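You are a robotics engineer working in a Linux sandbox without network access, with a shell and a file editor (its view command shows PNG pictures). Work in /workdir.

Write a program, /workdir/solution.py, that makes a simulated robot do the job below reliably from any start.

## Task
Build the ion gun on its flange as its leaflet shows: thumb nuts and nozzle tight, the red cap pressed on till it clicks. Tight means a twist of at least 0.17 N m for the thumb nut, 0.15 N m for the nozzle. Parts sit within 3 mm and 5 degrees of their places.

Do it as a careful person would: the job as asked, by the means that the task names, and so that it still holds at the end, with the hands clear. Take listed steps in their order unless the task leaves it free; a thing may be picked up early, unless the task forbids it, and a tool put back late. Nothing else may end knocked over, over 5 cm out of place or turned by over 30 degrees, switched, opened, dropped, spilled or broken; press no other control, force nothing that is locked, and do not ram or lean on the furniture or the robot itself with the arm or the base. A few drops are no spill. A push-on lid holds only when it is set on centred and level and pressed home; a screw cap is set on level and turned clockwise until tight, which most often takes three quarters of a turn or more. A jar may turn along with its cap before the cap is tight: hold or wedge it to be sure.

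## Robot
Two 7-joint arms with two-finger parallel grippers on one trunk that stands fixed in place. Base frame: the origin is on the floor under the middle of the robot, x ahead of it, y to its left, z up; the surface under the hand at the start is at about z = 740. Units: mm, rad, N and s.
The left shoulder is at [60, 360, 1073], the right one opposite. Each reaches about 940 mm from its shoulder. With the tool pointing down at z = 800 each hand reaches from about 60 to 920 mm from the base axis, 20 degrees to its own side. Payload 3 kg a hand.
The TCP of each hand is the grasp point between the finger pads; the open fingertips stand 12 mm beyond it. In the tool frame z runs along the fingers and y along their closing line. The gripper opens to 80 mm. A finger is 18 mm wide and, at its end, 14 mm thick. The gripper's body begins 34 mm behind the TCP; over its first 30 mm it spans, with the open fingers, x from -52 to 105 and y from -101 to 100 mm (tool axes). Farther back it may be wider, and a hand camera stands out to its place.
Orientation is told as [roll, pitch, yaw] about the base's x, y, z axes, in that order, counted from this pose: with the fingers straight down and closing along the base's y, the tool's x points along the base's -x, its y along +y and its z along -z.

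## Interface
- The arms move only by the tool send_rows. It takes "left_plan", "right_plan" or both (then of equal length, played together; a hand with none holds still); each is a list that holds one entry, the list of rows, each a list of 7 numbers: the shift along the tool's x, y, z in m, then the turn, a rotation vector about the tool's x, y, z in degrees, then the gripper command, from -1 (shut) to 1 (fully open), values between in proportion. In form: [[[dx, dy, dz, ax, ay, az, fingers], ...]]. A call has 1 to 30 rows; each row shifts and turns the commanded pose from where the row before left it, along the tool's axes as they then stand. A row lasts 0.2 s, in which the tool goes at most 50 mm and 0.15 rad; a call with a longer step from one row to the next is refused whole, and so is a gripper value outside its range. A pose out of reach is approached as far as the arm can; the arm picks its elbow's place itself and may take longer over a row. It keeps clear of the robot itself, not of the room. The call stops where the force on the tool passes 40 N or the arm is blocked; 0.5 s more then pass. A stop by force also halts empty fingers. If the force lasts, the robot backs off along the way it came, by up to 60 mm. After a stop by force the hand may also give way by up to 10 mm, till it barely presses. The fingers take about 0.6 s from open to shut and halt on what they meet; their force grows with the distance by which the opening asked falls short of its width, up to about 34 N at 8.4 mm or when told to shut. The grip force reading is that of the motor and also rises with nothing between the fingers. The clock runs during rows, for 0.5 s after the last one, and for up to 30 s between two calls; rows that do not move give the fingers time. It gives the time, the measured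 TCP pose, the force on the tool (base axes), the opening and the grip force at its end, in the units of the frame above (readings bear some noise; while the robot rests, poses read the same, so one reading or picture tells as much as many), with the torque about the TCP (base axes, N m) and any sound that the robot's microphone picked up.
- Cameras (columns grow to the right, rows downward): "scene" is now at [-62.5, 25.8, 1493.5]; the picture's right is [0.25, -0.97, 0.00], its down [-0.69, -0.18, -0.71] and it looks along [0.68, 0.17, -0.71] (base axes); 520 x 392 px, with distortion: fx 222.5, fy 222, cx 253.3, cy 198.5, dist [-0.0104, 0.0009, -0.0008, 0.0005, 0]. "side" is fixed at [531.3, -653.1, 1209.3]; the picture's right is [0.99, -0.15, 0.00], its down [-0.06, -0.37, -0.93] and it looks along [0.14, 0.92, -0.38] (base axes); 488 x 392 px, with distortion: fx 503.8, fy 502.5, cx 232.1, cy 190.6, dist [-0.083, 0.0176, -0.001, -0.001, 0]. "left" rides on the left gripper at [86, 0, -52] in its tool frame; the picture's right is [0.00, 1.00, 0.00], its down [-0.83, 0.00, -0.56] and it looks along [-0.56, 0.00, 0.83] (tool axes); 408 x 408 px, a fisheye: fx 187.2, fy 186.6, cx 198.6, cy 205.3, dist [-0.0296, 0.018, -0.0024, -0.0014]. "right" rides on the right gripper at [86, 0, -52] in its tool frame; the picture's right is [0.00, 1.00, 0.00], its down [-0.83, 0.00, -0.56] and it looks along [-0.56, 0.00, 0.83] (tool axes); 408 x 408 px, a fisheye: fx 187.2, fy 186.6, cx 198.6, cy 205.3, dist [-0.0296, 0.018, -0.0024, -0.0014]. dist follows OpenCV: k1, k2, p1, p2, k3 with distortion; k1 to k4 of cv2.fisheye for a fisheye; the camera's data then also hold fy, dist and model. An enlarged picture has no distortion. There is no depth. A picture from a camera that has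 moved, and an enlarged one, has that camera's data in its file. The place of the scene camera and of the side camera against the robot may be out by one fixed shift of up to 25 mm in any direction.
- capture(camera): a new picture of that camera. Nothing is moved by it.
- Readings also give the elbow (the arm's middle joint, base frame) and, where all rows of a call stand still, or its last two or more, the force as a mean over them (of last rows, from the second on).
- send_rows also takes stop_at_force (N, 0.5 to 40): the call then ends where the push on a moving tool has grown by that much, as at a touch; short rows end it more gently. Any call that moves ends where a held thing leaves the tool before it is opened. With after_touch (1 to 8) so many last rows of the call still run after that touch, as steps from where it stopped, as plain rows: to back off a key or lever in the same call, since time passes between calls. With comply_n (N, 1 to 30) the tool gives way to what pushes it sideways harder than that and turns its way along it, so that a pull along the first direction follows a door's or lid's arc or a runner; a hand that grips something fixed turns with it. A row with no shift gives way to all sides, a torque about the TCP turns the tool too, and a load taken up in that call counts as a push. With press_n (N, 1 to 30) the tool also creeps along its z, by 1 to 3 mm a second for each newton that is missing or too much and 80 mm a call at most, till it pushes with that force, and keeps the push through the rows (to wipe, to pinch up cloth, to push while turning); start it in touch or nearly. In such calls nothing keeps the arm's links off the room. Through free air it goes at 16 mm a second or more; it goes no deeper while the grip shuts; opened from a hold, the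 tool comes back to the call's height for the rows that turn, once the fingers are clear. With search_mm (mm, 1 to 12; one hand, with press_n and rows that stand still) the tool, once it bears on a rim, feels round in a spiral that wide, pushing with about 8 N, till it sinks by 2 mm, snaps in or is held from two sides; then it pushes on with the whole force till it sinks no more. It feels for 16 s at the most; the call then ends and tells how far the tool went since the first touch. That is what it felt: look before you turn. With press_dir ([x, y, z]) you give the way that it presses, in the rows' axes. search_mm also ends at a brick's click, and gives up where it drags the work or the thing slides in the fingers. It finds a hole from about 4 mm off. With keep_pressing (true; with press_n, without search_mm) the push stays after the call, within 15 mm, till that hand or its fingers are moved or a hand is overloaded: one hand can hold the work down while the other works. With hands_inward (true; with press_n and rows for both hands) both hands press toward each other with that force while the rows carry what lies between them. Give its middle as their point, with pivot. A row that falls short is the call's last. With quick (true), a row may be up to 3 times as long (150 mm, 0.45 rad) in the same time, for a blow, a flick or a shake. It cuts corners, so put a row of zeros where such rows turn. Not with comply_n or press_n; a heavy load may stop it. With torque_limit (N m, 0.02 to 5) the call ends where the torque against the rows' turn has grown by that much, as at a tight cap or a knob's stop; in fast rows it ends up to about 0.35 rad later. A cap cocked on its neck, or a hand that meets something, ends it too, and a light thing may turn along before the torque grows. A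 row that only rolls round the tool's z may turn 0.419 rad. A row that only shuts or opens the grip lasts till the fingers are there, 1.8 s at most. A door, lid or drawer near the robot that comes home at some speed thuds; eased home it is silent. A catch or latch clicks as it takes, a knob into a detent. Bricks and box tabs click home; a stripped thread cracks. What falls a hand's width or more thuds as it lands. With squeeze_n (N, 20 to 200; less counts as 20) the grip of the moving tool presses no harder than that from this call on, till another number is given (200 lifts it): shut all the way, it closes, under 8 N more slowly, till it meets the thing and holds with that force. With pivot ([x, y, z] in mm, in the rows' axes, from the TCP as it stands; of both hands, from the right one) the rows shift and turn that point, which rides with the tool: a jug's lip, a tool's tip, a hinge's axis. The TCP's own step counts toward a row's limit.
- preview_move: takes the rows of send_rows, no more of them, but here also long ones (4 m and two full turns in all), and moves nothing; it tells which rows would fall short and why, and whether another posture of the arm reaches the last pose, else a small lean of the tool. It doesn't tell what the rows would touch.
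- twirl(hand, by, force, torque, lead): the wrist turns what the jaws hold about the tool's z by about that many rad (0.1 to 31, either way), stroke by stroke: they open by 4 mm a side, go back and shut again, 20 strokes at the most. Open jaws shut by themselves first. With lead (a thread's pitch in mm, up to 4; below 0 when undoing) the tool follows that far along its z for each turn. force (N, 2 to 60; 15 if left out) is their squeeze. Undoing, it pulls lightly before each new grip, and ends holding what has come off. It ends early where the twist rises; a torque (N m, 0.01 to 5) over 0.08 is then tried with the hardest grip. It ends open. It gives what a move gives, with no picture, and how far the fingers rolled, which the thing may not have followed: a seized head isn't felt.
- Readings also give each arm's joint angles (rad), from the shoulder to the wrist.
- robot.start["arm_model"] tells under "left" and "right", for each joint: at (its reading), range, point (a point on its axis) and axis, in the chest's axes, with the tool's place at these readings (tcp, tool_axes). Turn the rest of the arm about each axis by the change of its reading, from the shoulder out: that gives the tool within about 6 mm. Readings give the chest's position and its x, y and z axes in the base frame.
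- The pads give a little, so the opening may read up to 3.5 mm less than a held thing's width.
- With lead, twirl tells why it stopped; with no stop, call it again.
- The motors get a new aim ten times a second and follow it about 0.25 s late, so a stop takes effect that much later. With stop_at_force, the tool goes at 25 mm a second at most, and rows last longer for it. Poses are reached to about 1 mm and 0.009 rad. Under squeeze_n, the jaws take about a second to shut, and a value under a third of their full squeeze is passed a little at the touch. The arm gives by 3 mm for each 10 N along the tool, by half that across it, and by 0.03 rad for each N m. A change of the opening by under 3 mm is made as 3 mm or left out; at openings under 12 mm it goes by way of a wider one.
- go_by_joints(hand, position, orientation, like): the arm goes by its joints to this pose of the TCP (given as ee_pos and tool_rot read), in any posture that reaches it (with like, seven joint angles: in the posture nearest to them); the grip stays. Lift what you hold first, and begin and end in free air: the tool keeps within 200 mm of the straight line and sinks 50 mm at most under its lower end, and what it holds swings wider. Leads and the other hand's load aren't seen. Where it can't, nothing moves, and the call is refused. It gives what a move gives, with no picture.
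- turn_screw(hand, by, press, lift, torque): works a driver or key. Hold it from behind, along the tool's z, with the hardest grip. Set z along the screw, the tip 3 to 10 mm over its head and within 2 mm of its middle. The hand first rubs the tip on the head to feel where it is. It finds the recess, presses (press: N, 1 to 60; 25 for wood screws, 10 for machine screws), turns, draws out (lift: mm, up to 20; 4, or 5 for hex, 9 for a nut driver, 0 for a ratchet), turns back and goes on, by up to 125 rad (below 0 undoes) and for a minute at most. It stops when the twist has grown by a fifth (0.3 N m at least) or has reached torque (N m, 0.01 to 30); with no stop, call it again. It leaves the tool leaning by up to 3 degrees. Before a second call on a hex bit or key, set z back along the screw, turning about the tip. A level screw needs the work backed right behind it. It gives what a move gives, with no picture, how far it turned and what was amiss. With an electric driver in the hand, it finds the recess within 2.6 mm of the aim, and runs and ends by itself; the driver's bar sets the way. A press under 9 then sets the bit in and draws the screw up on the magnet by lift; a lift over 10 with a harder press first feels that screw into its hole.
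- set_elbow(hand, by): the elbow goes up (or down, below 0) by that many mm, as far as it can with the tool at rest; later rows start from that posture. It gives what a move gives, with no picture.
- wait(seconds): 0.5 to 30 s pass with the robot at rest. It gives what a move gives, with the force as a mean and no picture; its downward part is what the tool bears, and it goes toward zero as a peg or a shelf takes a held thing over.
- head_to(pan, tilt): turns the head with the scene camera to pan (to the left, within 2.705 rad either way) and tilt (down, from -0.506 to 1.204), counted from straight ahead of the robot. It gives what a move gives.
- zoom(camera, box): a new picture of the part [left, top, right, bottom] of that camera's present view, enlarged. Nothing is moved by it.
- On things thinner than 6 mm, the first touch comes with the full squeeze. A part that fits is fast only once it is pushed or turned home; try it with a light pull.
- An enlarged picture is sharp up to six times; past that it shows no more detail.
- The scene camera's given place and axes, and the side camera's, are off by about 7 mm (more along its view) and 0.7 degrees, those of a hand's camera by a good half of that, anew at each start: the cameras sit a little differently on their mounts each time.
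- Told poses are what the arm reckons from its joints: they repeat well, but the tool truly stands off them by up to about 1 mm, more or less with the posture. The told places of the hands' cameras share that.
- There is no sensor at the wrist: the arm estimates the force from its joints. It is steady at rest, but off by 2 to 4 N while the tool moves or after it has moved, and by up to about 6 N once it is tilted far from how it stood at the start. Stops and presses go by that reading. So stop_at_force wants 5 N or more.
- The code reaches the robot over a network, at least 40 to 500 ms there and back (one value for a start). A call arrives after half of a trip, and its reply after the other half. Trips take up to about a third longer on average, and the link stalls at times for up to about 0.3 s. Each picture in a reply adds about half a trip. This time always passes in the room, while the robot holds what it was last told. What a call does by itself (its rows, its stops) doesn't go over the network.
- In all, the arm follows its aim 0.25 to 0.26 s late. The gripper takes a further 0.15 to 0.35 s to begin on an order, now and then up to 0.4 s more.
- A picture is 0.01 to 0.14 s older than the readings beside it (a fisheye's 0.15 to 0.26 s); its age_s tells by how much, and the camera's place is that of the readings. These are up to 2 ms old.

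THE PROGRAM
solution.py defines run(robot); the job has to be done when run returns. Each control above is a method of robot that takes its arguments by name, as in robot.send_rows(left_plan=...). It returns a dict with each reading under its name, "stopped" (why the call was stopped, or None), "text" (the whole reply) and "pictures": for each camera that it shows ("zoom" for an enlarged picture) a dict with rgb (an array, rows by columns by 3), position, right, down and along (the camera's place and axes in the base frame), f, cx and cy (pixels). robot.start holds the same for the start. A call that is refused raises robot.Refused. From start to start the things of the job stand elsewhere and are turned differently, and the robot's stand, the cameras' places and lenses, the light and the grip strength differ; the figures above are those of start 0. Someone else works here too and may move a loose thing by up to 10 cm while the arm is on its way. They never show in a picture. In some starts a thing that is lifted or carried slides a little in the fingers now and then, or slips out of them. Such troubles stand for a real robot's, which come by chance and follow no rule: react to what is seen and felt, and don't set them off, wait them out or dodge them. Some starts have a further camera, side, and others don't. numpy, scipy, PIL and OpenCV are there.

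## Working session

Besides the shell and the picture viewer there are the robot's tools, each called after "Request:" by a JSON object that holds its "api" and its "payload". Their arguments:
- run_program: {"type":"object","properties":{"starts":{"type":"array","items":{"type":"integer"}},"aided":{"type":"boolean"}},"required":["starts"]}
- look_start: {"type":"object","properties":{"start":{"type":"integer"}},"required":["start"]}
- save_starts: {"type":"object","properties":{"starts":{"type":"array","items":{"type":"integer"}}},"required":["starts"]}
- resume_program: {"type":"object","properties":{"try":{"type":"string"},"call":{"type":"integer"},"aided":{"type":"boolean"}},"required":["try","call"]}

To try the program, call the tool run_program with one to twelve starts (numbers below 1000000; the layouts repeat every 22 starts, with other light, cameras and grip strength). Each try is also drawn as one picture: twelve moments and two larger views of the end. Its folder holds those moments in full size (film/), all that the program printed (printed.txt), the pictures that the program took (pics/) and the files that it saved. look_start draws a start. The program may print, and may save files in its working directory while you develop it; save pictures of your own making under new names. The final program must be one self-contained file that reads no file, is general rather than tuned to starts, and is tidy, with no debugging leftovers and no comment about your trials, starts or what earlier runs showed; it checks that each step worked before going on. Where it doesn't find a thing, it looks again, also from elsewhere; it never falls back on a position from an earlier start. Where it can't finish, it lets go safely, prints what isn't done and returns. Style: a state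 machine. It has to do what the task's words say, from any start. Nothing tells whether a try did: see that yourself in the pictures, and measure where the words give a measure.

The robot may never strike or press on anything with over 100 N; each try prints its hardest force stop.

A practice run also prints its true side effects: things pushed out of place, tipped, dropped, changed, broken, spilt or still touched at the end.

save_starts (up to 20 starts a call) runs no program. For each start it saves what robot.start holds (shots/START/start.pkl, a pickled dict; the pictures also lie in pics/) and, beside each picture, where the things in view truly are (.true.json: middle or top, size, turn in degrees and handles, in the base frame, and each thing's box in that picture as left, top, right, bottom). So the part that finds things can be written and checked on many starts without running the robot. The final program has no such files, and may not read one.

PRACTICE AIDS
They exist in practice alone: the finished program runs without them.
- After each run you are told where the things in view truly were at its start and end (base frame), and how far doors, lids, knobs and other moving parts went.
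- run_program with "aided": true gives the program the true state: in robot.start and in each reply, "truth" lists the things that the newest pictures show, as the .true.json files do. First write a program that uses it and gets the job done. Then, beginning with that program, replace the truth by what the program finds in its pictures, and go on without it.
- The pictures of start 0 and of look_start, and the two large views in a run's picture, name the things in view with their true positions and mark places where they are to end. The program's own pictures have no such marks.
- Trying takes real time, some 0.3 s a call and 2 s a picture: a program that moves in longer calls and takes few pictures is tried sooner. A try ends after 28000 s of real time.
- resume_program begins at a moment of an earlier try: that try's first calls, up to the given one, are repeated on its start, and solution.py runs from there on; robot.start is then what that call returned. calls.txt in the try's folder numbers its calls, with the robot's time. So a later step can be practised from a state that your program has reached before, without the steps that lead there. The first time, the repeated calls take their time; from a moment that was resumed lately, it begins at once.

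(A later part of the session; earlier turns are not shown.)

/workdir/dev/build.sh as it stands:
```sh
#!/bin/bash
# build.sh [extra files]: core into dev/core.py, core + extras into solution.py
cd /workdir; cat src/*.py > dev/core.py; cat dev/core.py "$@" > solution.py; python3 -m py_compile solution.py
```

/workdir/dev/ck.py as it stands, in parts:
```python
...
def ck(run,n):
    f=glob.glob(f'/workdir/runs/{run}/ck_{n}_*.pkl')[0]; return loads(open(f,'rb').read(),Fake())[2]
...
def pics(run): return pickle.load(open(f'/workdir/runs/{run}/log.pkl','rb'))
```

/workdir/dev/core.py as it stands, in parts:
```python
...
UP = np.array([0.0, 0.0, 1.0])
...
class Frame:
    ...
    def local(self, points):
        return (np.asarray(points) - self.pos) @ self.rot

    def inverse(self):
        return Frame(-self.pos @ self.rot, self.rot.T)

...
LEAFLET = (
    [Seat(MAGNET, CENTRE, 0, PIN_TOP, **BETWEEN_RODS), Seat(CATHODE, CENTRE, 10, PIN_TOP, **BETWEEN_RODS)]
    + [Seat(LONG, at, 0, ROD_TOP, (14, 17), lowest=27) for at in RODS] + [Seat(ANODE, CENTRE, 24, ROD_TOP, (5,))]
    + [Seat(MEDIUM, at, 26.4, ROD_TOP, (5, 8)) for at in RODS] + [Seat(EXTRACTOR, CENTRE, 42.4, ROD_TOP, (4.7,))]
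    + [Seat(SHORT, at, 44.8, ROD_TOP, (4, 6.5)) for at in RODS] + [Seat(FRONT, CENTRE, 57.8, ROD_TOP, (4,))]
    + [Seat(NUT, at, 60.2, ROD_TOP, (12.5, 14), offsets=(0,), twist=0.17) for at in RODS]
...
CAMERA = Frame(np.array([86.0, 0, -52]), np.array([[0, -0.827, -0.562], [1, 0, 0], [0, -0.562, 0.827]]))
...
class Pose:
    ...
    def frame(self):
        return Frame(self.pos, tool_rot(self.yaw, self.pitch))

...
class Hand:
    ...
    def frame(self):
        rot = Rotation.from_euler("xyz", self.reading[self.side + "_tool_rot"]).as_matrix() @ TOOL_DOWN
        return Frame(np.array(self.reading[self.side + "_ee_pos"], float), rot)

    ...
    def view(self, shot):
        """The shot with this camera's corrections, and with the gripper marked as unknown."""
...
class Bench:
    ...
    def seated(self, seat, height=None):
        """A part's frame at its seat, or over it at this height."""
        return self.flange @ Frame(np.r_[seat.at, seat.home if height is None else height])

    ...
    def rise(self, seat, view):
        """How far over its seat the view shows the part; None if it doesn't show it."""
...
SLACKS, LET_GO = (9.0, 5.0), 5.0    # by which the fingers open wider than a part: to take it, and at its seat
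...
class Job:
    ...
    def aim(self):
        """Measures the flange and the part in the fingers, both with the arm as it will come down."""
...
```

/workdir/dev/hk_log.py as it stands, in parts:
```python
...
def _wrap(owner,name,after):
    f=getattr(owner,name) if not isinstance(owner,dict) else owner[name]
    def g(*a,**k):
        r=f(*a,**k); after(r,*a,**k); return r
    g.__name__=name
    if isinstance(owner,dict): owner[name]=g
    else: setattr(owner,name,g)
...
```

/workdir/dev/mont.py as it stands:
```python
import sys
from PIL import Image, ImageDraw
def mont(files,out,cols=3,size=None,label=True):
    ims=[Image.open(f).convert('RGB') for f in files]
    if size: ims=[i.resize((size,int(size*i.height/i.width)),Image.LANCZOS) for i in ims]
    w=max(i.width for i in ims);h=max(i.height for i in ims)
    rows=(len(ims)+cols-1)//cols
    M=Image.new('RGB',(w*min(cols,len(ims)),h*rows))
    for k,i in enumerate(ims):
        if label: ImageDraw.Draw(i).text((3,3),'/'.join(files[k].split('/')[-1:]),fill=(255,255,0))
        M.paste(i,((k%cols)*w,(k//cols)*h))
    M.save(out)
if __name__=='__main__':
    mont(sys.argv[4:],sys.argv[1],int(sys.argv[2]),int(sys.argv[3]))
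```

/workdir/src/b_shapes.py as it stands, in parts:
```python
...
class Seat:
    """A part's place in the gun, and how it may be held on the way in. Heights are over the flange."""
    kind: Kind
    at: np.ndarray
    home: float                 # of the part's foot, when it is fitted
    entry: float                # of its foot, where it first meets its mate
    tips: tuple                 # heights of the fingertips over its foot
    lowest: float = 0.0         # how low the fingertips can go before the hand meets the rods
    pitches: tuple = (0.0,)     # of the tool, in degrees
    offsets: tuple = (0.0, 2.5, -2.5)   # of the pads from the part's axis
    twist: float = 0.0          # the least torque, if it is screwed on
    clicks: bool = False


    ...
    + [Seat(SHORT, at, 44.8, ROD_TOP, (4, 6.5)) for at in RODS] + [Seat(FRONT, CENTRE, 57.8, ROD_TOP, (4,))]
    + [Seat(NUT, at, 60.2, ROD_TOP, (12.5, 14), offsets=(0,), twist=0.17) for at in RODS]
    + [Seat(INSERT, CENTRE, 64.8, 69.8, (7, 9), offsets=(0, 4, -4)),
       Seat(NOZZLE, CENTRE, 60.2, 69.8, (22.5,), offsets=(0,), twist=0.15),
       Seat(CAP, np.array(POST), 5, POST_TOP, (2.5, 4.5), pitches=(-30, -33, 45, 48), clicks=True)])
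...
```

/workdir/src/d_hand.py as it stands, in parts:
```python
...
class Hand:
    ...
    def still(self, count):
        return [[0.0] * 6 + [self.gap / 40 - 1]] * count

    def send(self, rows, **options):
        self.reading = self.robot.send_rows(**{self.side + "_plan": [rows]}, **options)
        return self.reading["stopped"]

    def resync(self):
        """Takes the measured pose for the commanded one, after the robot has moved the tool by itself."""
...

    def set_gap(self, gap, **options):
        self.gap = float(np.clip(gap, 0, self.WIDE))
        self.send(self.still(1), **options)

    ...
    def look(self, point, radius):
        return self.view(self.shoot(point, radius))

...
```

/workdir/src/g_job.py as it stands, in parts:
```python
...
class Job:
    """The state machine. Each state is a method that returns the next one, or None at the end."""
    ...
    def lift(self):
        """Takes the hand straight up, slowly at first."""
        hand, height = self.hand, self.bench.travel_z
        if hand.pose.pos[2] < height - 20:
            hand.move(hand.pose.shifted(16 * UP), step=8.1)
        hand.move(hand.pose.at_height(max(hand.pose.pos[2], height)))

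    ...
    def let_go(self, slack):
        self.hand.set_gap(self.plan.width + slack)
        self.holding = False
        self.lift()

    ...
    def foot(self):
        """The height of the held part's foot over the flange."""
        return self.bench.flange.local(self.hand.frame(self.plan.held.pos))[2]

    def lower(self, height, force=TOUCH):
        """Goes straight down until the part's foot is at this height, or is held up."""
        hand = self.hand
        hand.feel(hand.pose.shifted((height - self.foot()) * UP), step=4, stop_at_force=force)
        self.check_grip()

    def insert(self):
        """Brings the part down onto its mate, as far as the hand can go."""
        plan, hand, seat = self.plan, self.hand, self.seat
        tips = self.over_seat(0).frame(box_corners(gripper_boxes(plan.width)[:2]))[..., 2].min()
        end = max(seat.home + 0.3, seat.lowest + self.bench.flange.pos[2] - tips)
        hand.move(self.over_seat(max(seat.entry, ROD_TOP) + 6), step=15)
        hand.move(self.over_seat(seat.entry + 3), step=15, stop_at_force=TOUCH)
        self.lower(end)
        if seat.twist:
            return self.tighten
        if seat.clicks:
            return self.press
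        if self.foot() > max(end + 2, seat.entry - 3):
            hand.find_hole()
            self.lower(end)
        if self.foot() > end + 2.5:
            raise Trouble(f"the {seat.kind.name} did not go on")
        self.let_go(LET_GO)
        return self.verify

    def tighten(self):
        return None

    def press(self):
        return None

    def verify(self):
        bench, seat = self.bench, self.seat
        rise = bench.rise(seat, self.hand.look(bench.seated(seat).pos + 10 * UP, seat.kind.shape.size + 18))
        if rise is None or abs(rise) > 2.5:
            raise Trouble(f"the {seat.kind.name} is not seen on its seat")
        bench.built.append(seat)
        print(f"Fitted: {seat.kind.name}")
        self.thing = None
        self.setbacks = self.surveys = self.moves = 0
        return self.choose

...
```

```bash
cd /workdir && cat dev/hk_dev.py dev/hk_log.py dev/hk_x.py dev/ck.py; cat runs/016_start0/printed.txt | cut -c1-2500; ls runs/016_start0 runs/016_start0/pics | head -40
```

```text
import pickle,io,os,sys,base64,zlib
np.set_printoptions(precision=2,suppress=True,linewidth=170)
class Counting:
    def __init__(s,robot,n=0): s._r=robot; s.n=n; s.start=robot.start; s.Refused=robot.Refused; s.log=[]; s.tag=''
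    def __getattr__(s,name):
        f=getattr(s._r,name)
        def g(*a,**k):
            s.n+=1; r=f(*a,**k)
            if name=='zoom': s.log.append((s.n,s.tag,k['camera'],r['pictures']['zoom']))
            return r
        return g
_CL={k:v for k,v in list(globals().items()) if isinstance(v,(type,Kind,Shape)) and getattr(v,'__module__',None)==Frame.__module__}
class _P(pickle.Pickler):
    def persistent_id(s,o):
        if isinstance(o,Counting): return 'robot'
        if isinstance(o,Seat): return 'seat%d'%[i for i,q in enumerate(LEAFLET) if q is o][0]
        for k,v in _CL.items():
            if o is v: return k
class _U(pickle.Unpickler):
    def persistent_load(s,k): return s.robot if k=='robot' else LEAFLET[int(k[4:])] if k.startswith('seat') else _CL[k]
def dumps(o): f=io.BytesIO(); _P(f).dump(o); return f.getvalue()
def loads(b,robot=None): u=_U(io.BytesIO(b)); u.robot=robot; return u.load()
def checkpoint(robot,name,state):
    print(f'== {robot.n} {name}'); open(f'ck_{robot.n}.pkl','wb').write(dumps((robot.n,name,state)))
def show(h,tag=''):
    r=h.reading; print(f"  {tag} t={r.get('clock',0):.0f} pos {h.frame.pos} F {h.force.round(1)} T {np.array(r[h.side+'_ft_torque'])} w {h.width:.1f} g {r[h.side+'_gripper_force']:.0f} stop {r.get('stopped')}", [k+':'+str(v) for k,v in r.items() if 'sound' in k or 'heard' in k])


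# ---- dev: logging, checkpoints, resume
import time as _time
def _tag(job):
    h=job.hand; return f"[{job.robot.n} t{h.reading.get('clock',0):.0f} {h.side[0]}]"
def _d(job,t):
    return f"{t.kind.name} {t.middle.round(1)} tilt {t.frame.tilt/DEG:.0f} sc {t.score:.0f} m {t.match:.2f}"
def _wrap(owner,name,after):
    f=getattr(owner,name) if not isinstance(owner,dict) else owner[name]
    def g(*a,**k):
        r=f(*a,**k); after(r,*a,**k); return r
    g.__name__=name
    if isinstance(owner,dict): owner[name]=g
    else: setattr(owner,name,g)
_G=globals(); _J=[None]
_wrap(Bench,'detect',lambda r,b,*a,**k:[print('    saw',_d(None,t)) for t in r])
_wrap(Bench,'confirm',lambda r,*a:print('    confirm',r))
_wrap(Bench,'sight_flange',lambda r,b,*a:print('    flange',r,b.kit.local(b.flange.pos),f'{(b.flange.heading-b.kit.heading)/DEG:.2f}'))
_wrap(Bench,'rise',lambda r,*a:print('    rise',r))
_wrap(_G,'measure_held',lambda r,h,k,held:print('    held',r(k.shape.middle)-held(k.shape.middle),Rotation.from_matrix(r.rot@held.rot.T).as_rotvec(degrees=True),'w',h.width))
_wrap(_G,'calibrate',lambda r,h,b,s:print('    cal',h.side,len(s),h.mount.pos,Rotation.from_matrix(h.mount.rot).as_rotvec(degrees=True),r.pos,round(r.heading/DEG,2)))
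def _send(r,h,rows,**o):
    if r: print('    STOP',r[:110],'F',h.force,'w',h.width)
    if 'press_n' in o: print('    PRESS',[l for l in h.reading['text'].split('\n') if not any(w in l for w in('elbow','joint','chest','head pan',('right_' if h.side=='left' else 'left_')))])
    for k,v in h.reading.items():
        if 'sound' in k or 'heard' in k or 'micro' in k: print('    SOUND',k,v)
_wrap(Hand,'send',_send)
def _plan(p,job,*a):
    if p: print(f"    plan {p.hand.side} {p.thing.kind.name} take y{p.take.yaw/DEG:.0f} p{p.take.pitch/DEG:.0f} gap {p.gap:.1f} put {p.put.pos.round()} y{p.put.yaw/DEG:.0f} p{p.put.pitch/DEG:.0f} {'FIT' if p.seat else 'left %d'%p.turns_left} held {p.held.pos}")
_wrap(Job,'feasible',_plan)
def _state(name):
    f=getattr(Job,name)
    def g(job):
        if name in CHECK and not getattr(job,'_skip',False): open(f'ck_{job.robot.n}_{name}.pkl','wb').write(dumps((job.robot.n,name,job)))
        job._skip=False; job.robot.tag=name
        if name!='choose': print(_tag(job),name,f'cpu {_time.process_time():.0f}',f'foot {job.foot():.1f} F {job.hand.force}' if job.holding and name in('tighten','press','recover') else '')
        if STOP and STOP(job,name): return None
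        return OVERRIDE.get(name,f)(job)
    g.__name__=name; setattr(Job,name,g)
CHECK={'decide','take','aim','insert','tighten','press','inspect','verify','recover','search','set_down'}; STOP=None; OVERRIDE={}; RESUME=None
for _n in 'survey choose search inspect decide take set_down aim insert tighten press verify recover finish'.split(): _state(_n)
def run(robot):
    robot=Counting(robot)
    if RESUME:
        robot.n,name,job=loads(open('/workdir/runs/'+RESUME,'rb').read(),robot); job._skip=True; job.bench.built=LEAFLET[:len(job.bench.built)]; state=getattr(job,name)
    else: job=Job(robot); state=job.survey
    try: job.run(state)
    finally:
        pickle.dump(robot.log,open('log.pkl','wb')); print(('.'*99+'\n')*0,end='')
def txt(h): print('    TEXT',[l for l in h.reading['text'].split('\n') if not any(w in l for w in('elbow','chest','head pan',('right_' if h.side=='left' else 'left_')))])
def x_tighten(job):
    h=job.hand
    job.lower(job.foot()+1.0) if False else None
    for k in range(3):
        h.reading=job.robot.twirl(hand=h.side,by=(3,12,31)[k],lead=1.0,torque=0.3,force=15); txt(h); print(list(h.reading.keys())); print('foot',job.foot())
        h.look(job.bench.seated(job.seat).pos+10*UP,22)
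    return None
OVERRIDE['tighten']=x_tighten
RESUME="015_start0/ck_607_tighten.pkl"
from lib import *
exec(open('/workdir/dev/hk_dev.py').read())
class Fake:
    start=None; Refused=Exception; n=0
def ck(run,n):
    f=glob.glob(f'/workdir/runs/{run}/ck_{n}_*.pkl')[0]; return loads(open(f,'rb').read(),Fake())[2]
def cks(run,name): return sorted(int(f.split('ck_')[1].split('_')[0]) for f in glob.glob(f'/workdir/runs/{run}/ck_*_{name}.pkl'))
def pics(run): return pickle.load(open(f'/workdir/runs/{run}/log.pkl','rb'))
[607 t836 l] tighten cpu 1 foot 65.7 F [-2.7  2.8  9.4]
    TEXT ['clock: 844.5', 'left_ee_pos: [731.3, 233.3, 855.2]', 'left_tool_rot: [0.002, -0.009, 2.763]', 'left_ft_force: [-0.3, 1.0, -0.3]', 'left_mean force: [-0.63, 1.17, 1.51]', 'left_ft_torque: [-0.14, -0.23, 0.17]', 'left_width: 38.4', 'left_gripper_force: 0.1', 'left_joint angles: [-0.548, 0.967, 0.934, 1.602, -0.873, 1.045, -2.869]', 'fingers rolled: 3.002', 'strokes: 2']
['stopped', 'text', 'clock', 'left_ee_pos', 'left_tool_rot', 'left_ft_force', 'left_mean force', 'left_ft_torque', 'left_width', 'left_gripper_force', 'left_joint angles', 'left_elbow', 'right_ee_pos', 'right_tool_rot', 'right_ft_force', 'right_mean force', 'right_ft_torque', 'right_width', 'right_gripper_force', 'right_joint angles', 'right_elbow', 'chest position', 'chest axes', 'head pan, tilt', 'fingers rolled', 'strokes', 'pictures']
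foot 60.22217845226463
    TEXT ['clock: 894.3', 'left_ee_pos: [730.7, 232.0, 854.7]', 'left_tool_rot: [-0.016, -0.012, -2.958]', 'left_ft_force: [-0.2, 0.3, 1.0]', 'left_mean force: [-0.14, 0.1, 1.09]', 'left_ft_torque: [0.04, -0.17, 0.15]', 'left_width: 38.4', 'left_gripper_force: 0.1', 'left_joint angles: [-0.323, 0.796, 0.618, 1.625, -0.56, 0.922, -2.449]', 'fingers rolled: 12.008', 'strokes: 5']
['stopped', 'text', 'clock', 'left_ee_pos', 'left_tool_rot', 'left_ft_force', 'left_mean force', 'left_ft_torque', 'left_width', 'left_gripper_force', 'left_joint angles', 'left_elbow', 'right_ee_pos', 'right_tool_rot', 'right_ft_force', 'right_mean force', 'right_ft_torque', 'right_width', 'right_gripper_force', 'right_joint angles', 'right_elbow', 'chest position', 'chest axes', 'head pan, tilt', 'fingers rolled', 'strokes', 'pictures']
foot 59.72609199063878
    TEXT ['clock: 956.8', 'left_ee_pos: [731.1, 232.4, 852.8]', 'left_tool_rot: [-0.005, -0.005, 2.274]', 'left_ft_force: [-0.2, 0.6, 0.6]', 'left_mean force: [-0.21, 0.58, 0.57]', 'left_ft_torque: [-0.03, -0.26, 0.14]', 'left_width: 38.4', 'left_gripper_force: 0.2', 'left_joint angles: [-0.394, 0.834, 0.707, 1.63, -0.653, 0.929, -3.452]', 'fingers rolled: 16.755', 'strokes: 6']
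['stopped', 'text', 'clock', 'left_ee_pos', 'left_tool_rot', 'left_ft_force', 'left_mean force', 'left_ft_torque', 'left_width', 'left_gripper_force', 'left_joint angles', 'left_elbow', 'right_ee_pos', 'right_tool_rot', 'right_ft_force', 'right_mean force', 'right_ft_torque', 'right_width', 'right_gripper_force', 'right_joint angles', 'right_elbow', 'chest position', 'chest axes', 'head pan, tilt', 'fingers rolled', 'strokes', 'pictures']
foot 57.823739646431804
Not done: thumb nut
Not done: thumb nut
Not done: thumb nut
Not done: aperture insert
Not done: nozzle
Not done: red cap
runs/016_start0:
calls.txt
film
film.png
log.pkl
pics
printed.txt
solution.py

runs/016_start0/pics:
662_zoom.json
662_zoom.png
665_zoom.json
665_zoom.png
668_zoom.json
668_zoom.png
```

```bash
cd /workdir && python3 dev/mont.py /tmp/m.png 3 408 runs/016_start0/pics/66*_zoom.png; tail -12 runs/016_start0/calls.txt | cut -c1-250; ls runs/016_start0/film; ls start0 start0/pics
```

```text
602 829.4 s zoom
603 831.0 s send_rows
604 831.2 s zoom
605 832.9 s send_rows
606 834.2 s send_rows
607 836.2 s send_rows
608 844.5 s twirl
609 844.7 s zoom
610 894.3 s twirl
611 894.5 s zoom
612 956.8 s twirl
613 957.0 s zoom
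00_706s.png
01_746s.png
02_746s.png
03_786s.png
04_786s.png
05_829s.png
06_829s.png
07_894s.png
08_894s.png
09_957s.png
10_957s.png
11_957s.png
start0:
pics

start0/pics:
000_left.json
000_left.png
000_right.json
000_right.png
000_scene.json
000_scene.png
000_side.json
000_side.png
```

View /tmp/m.png

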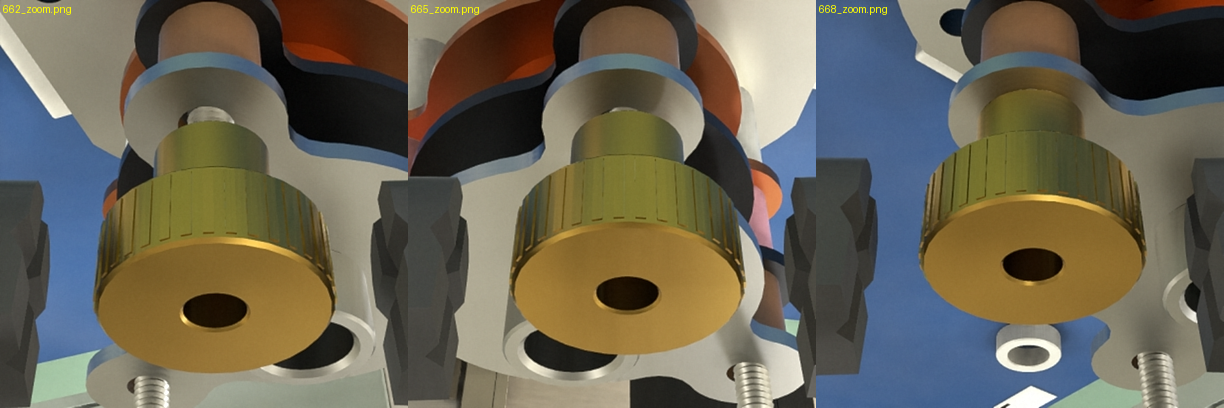

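```bash
cd /workdir/dev && cat > t_tw.py <<'E'
from ck import *
job=ck('015_start0',607); job.bench.built=LEAFLET[:len(job.bench.built)]
L=pics('016_start0'); h=job.hand
for n,tag,cam,p in L:
    v=h.view((p,38.4)); print(n, job.bench.rise(job.seat,v), job.bench.flange.local((v.frame@CAMERA.inverse()).pos))
print(job.plan.held.pos, job.bench.flange.pos)
E
OMP_NUM_THREADS=1 python3 t_tw.py; cat lib.py | head -50
```

```text
609 5.380821651040861 [40.18  0.72 86.18]
611 3.7486329892128936 [39.17  0.75 85.74]
613 0.6837296800685237 [39.87 -1.15 83.81]
[ 0.39 -0.06 25.16] [693.32 232.81 769.82]
from core import *
import core, pickle,time,sys,json,glob,os
np.set_printoptions(precision=2,suppress=True,linewidth=170)
class Rb: pass
def truth(s):
    best=[]
    for f in glob.glob(f'/workdir/shots/{s}/pics/*.true.json'):
        d=json.load(open(f)); d=d if isinstance(d,list) else d.get('things',d)
        for t in d:
            if not any(t['name']==b['name'] and np.linalg.norm(np.array(t['centre'])-b['centre'])<2 for b in best): best.append(t)
    return best
def load(s,run='009'):
    D=pickle.load(open(f'/workdir/runs/{run}_start{s}/survey.pkl','rb'))
    r=Rb(); r.start=D['start']; H={k:Hand(r,k) for k in('left','right')}; b=Bench()
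    cf=f'/tmp/cal_{run}_{s}.pkl'
    for k,h in H.items(): h.balance(D['S'][k])
    if os.path.exists(cf):
        c=pickle.load(open(cf,'rb'))
        for k,h in H.items(): h.mount=Frame(*c[k])
        b.flange=b.kit=Frame(*c['flange'])
    else:
        views=[h.view(x) for k,h in H.items() for x in D['S'][k]]
        b.find_flange(views)
        F={k:calibrate(h,b,D['C'][k]) for k,h in H.items()}
        b.flange=b.kit=F['left']
        pickle.dump(dict({k:(h.mount.pos,h.mount.rot) for k,h in H.items()},flange=(b.flange.pos,b.flange.rot)),open(cf,'wb'))
    views=[h.view(x) for k,h in H.items() for x in D['S'][k]]
    b.find_table(views)
    return D,H,b,views
def draw(view,things,zoom=1,col=(255,0,255),label=True):
    im=np.clip(view.rgb,0,255).astype(np.uint8); im=cv2.resize(im,None,fx=zoom,fy=zoom,interpolation=cv2.INTER_CUBIC)
    for t in things:
        shape,frame,name=(t.kind.shape,t.frame,t.kind.name) if hasattr(t,'kind') else (t[0],t[1],'')
        _,uv,_,_=strokes(shape,frame,view)
        for u,v in ((uv+.5)*zoom-.5).round().astype(int):
            if 0<=u<im.shape[1] and 0<=v<im.shape[0]: im[v,u]=col
        if label and len(uv) and name!='peg':
            u,v=((uv.max(0)+.5)*zoom).astype(int); cv2.putText(im,name[:6],(int(u),int(v)),0,0.4,(255,255,0),1)
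    return im
def save(path,ims,cols):
    h=max(i.shape[0] for i in ims); w=max(i.shape[1] for i in ims); rows=-(-len(ims)//cols)
    out=np.zeros((rows*h,cols*w,3),np.uint8)
    for k,i in enumerate(ims): out[k//cols*h:k//cols*h+i.shape[0],k%cols*w:k%cols*w+i.shape[1]]=i
    cv2.imwrite(path,out[...,::-1])
KINDS=list(dict.fromkeys(s.kind for s in LEAFLET)); COUNT={k:sum(s.kind is k for s in LEAFLET) for k in KINDS}; KN={k.name:k for k in KINDS}
```

```bash
cd /workdir && python3 - <<'E'
import re
p='src/b_shapes.py'; s=open(p).read()
s=s.replace('''    twist: float = 0.0          # the least torque, if it is screwed on
''','''    twist: float = 0.0          # the least torque, if it is screwed on
    thread: float = 0.0         # how far it is screwed down
''')
s=s.replace("offsets=(0,), twist=0.17)","offsets=(0,), twist=0.17, thread=5.8)").replace("offsets=(0,), twist=0.15)","offsets=(0,), twist=0.15, thread=5.0)")
open(p,'w').write(s)
p='src/d_hand.py'; s=open(p).read()
s=s.replace('''    def set_gap(self''','''    def twirl(self, by, torque):
        """Screws what the fingers hold onward, and leaves them open. Returns why it stopped, or None."""
        self.reading = self.robot.twirl(hand=self.side, by=by, lead=1.0, torque=torque)
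        self.gap = self.width
        self.resync()
        return self.reading["stopped"]

    def press(self, force):
        """Pushes straight down with this force. Returns whether a click was heard."""
        self.send(self.still(8), press_n=force, press_dir=(-UP @ self.frame.rot).tolist())
        self.resync()
        return "click" in self.reading["text"].lower()

    def set_gap(self''')
open(p,'w').write(s)
p='src/g_job.py'; s=open(p).read()
s=s.replace("end = max(seat.home + 0.3, seat.lowest","end = max(seat.home + (seat.thread - 1.2 if seat.twist else 0.3), seat.lowest")
s=s.replace('''    def tighten(self):
        return None

    def press(self):
        return None
''','''    def tighten(self):
        hand, seat = self.hand, self.seat
        self.holding = False
        for _ in range(6):
            if hand.twirl(12, 1.6 * seat.twist):
                break
        self.lift()
        return self.verify

    def press(self):
        for force in (12, 20, 28):
            if self.hand.press(force):
                break
        self.let_go(LET_GO)
        return self.verify
''')
open(p,'w').write(s)
E
cat > dev/hk_x.py <<'E'
def txt(h): print('    TEXT',h.reading['stopped'],[l for l in h.reading['text'].split('\n') if not any(l.startswith(w) for w in(h.side+'_elbow',h.side+'_joint','chest','head pan',('right_' if h.side=='left' else 'left_')))])
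def _tw(r,h,*a):
    job=_J[0]; txt(h); print('    foot',round(job.foot(),1),'rise',job.bench.rise(job.seat,h.look(job.bench.seated(job.seat).pos+10*UP,28)))
_wrap(Hand,'twirl',_tw)
_run0=Job.run
def _run1(job,state): _J[0]=job; return _run0(job,state)
Job.run=_run1
RESUME="015_start0/ck_604_insert.pkl"
E
ls runs/015_start0/ck_60*; dev/build.sh dev/hk_dev.py dev/hk_log.py dev/hk_x.py
```

```text
runs/015_start0/ck_604_insert.pkl
runs/015_start0/ck_607_tighten.pkl
```

Request:
{"api": "resume_program", "payload": {"try": "015_start0", "call": 604}}

```text
start 0: the program ran to its end; ended at 1666 s after 200 calls; force stops 0; side effects: none; picture: runs/017_start0/film.png
truly, at the start (base frame, mm): ring magnet middle [565.0, 434.0, 757.0], turned -24.0 degrees; cathode middle [641.0, 311.0, 757.0], turned 114.0 degrees; long spacer middle [652.0, 85.0, 764.0], turned 168.0 degrees; long spacer middle [561.0, 364.0, 764.0], turned 175.0 degrees; long spacer middle [778.0, 68.0, 764.0], turned 18.0 degrees; anode plate middle [660.0, 426.0, 759.0], turned 10.0 degrees; medium spacer middle [686.0, 351.0, 760.0], turned -69.0 degrees; medium spacer middle [604.0, 306.0, 760.0], turned 40.0 degrees; medium spacer middle [808.0, 74.0, 760.0], turned 153.0 degrees; extractor plate middle [767.0, 478.0, 758.0], turned -90.0 degrees; short spacer middle [661.0, -33.0, 758.0], turned 157.0 degrees; short spacer middle [583.0, 51.0, 758.0], turned -89.0 degrees; short spacer middle [868.0, -6.0, 746.0], turned 57.0 degrees; front plate middle [762.0, 358.0, 758.0], turned -90.0 degrees; aperture insert middle [577.0, 487.0, 759.0], turned -175.0 degrees; thumb nut middle [660.0, -85.0, 750.0], turned -66.0 degrees
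truly, at the end (base frame, mm): ring magnet middle [693.0, 232.0, 775.0], turned -4.0 degrees; long spacer middle [674.0, 265.0, 782.0], turned 167.0 degrees; long spacer middle [730.0, 232.0, 782.0], turned 176.0 degrees; long spacer middle [673.0, 199.0, 782.0], turned 17.0 degrees; anode plate middle [688.0, 241.0, 801.0], turned 30.0 degrees; medium spacer middle [674.0, 265.0, 804.0], turned -69.0 degrees; medium spacer middle [731.0, 232.0, 804.0], turned 40.0 degrees; medium spacer middle [674.0, 200.0, 804.0], turned 178.0 degrees; extractor plate middle [701.0, 232.0, 819.0], turned -90.0 degrees; short spacer middle [674.0, 265.0, 821.0], turned 157.0 degrees; short spacer middle [731.0, 232.0, 821.0], turned -59.0 degrees; short spacer middle [674.0, 199.0, 821.0], turned 59.0 degrees; front plate middle [702.0, 233.0, 834.0], turned -90.0 degrees; aperture insert middle [693.0, 233.0, 842.0], turned -175.0 degrees; thumb nut middle [674.0, 199.0, 840.0], turned -69.0 degrees; thumb nut middle [674.0, 265.0, 840.0], turned 136.0 degrees
held [-0.05  0.09  0.06] [-0.   -0.28  0.18] w 25.8
[764 t1531 l] insert cpu 12 
[767 t1536 l] tighten cpu 12 foot 64.9 F [0.  0.6 1.1]
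    TEXT None ['clock: 1578.0', 'left_ee_pos: [692.5, 232.7, 868.8]', 'left_tool_rot: [-0.012, -0.005, -2.056]', 'left_ft_force: [0.5, 1.1, 0.5]', 'left_mean force: [0.65, 1.29, 0.5]', 'left_ft_torque: [-0.04, -0.08, 0.21]', 'left_width: 40.8', 'left_gripper_force: 0.1', 'fingers rolled: 12.008', 'strokes: 5']
    rise 2.7524553992517724
    foot 63.9 rise 2.7524553992517724
    TEXT the twist at the wrist rose to the torque asked for ['clock: 1616.2', 'left_ee_pos: [692.7, 232.9, 868.9]', 'left_tool_rot: [-0.016, -0.01, -1.787]', 'left_ft_force: [1.3, 1.0, 0.4]', 'left_mean force: [1.2, 0.86, 0.47]', 'left_ft_torque: [-0.06, 0.18, 0.16]', 'left_width: 40.8', 'left_gripper_force: 0.0', 'fingers rolled: 6.912', 'strokes: 5', 'stopped: the twist at the wrist rose to the torque asked for']
    rise 1.704913626723652
    foot 64.0 rise 1.704913626723652
[773 t1620 l] verify cpu 13 
    rise 1.5036887555608303
Fitted: nozzle
[774 t1620 l] inspect cpu 13 
    saw red cap [567.4 179.1 759. ] tilt 0 sc 84 m 0.89
[783 t1630 l] decide cpu 13 
    plan left red cap take y0 p-30 gap 22.3 put [649. 233. 792.] y-0 p-30 FIT held [ 7.4  -0.   15.81]
[784 t1630 l] take cpu 16 
    confirm [ 0.08 -0.06  0.  ]
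[791 t1644 l] aim cpu 17 
    flange True [-0.53 -0.39  0.  ] -0.39
    held [-0.12 -0.02 -0.17] [-0.04 -0.24 -0.07] w 12.6
[796 t1648 l] insert cpu 17 
[799 t1656 l] press cpu 17 foot 6.2 F [0.4 1.5 3.3]
    PRESS ['clock: 1658.0', 'left_ee_pos: [648.8, 232.1, 793.7]', 'left_tool_rot: [-0.002, -0.527, 0.001]', 'left_ft_force: [-2.4, 2.7, 13.2]', 'left_mean force: [-1.89, 2.47, 11.35]', 'left_ft_torque: [0.03, 0.01, 0.27]', 'left_width: 12.6', 'left_gripper_force: 34.1']
    PRESS ['clock: 1660.4', 'left_ee_pos: [648.8, 232.1, 793.6]', 'left_tool_rot: [-0.002, -0.529, 0.002]', 'left_ft_force: [-3.9, 3.3, 19.3]', 'left_mean force: [-4.04, 3.37, 19.27]', 'left_ft_torque: [0.04, 0.02, 0.28]', 'left_width: 12.6', 'left_gripper_force: 34.1']
    PRESS ['clock: 1662.8', 'left_ee_pos: [648.9, 232.2, 791.3]', 'left_tool_rot: [-0.003, -0.532, 0.003]', 'left_ft_force: [-6.1, 4.3, 25.4]', 'left_mean force: [-6.47, 4.21, 26.09]', 'left_ft_torque: [0.06, -0.12, 0.31]', 'left_width: 12.6', 'left_gripper_force: 33.7', 'heard: snap']
    SOUND heard snap
Setback: the left hand was stopped: it fell short
[804 t1666 l] recover cpu 17 
Not done: red cap
```

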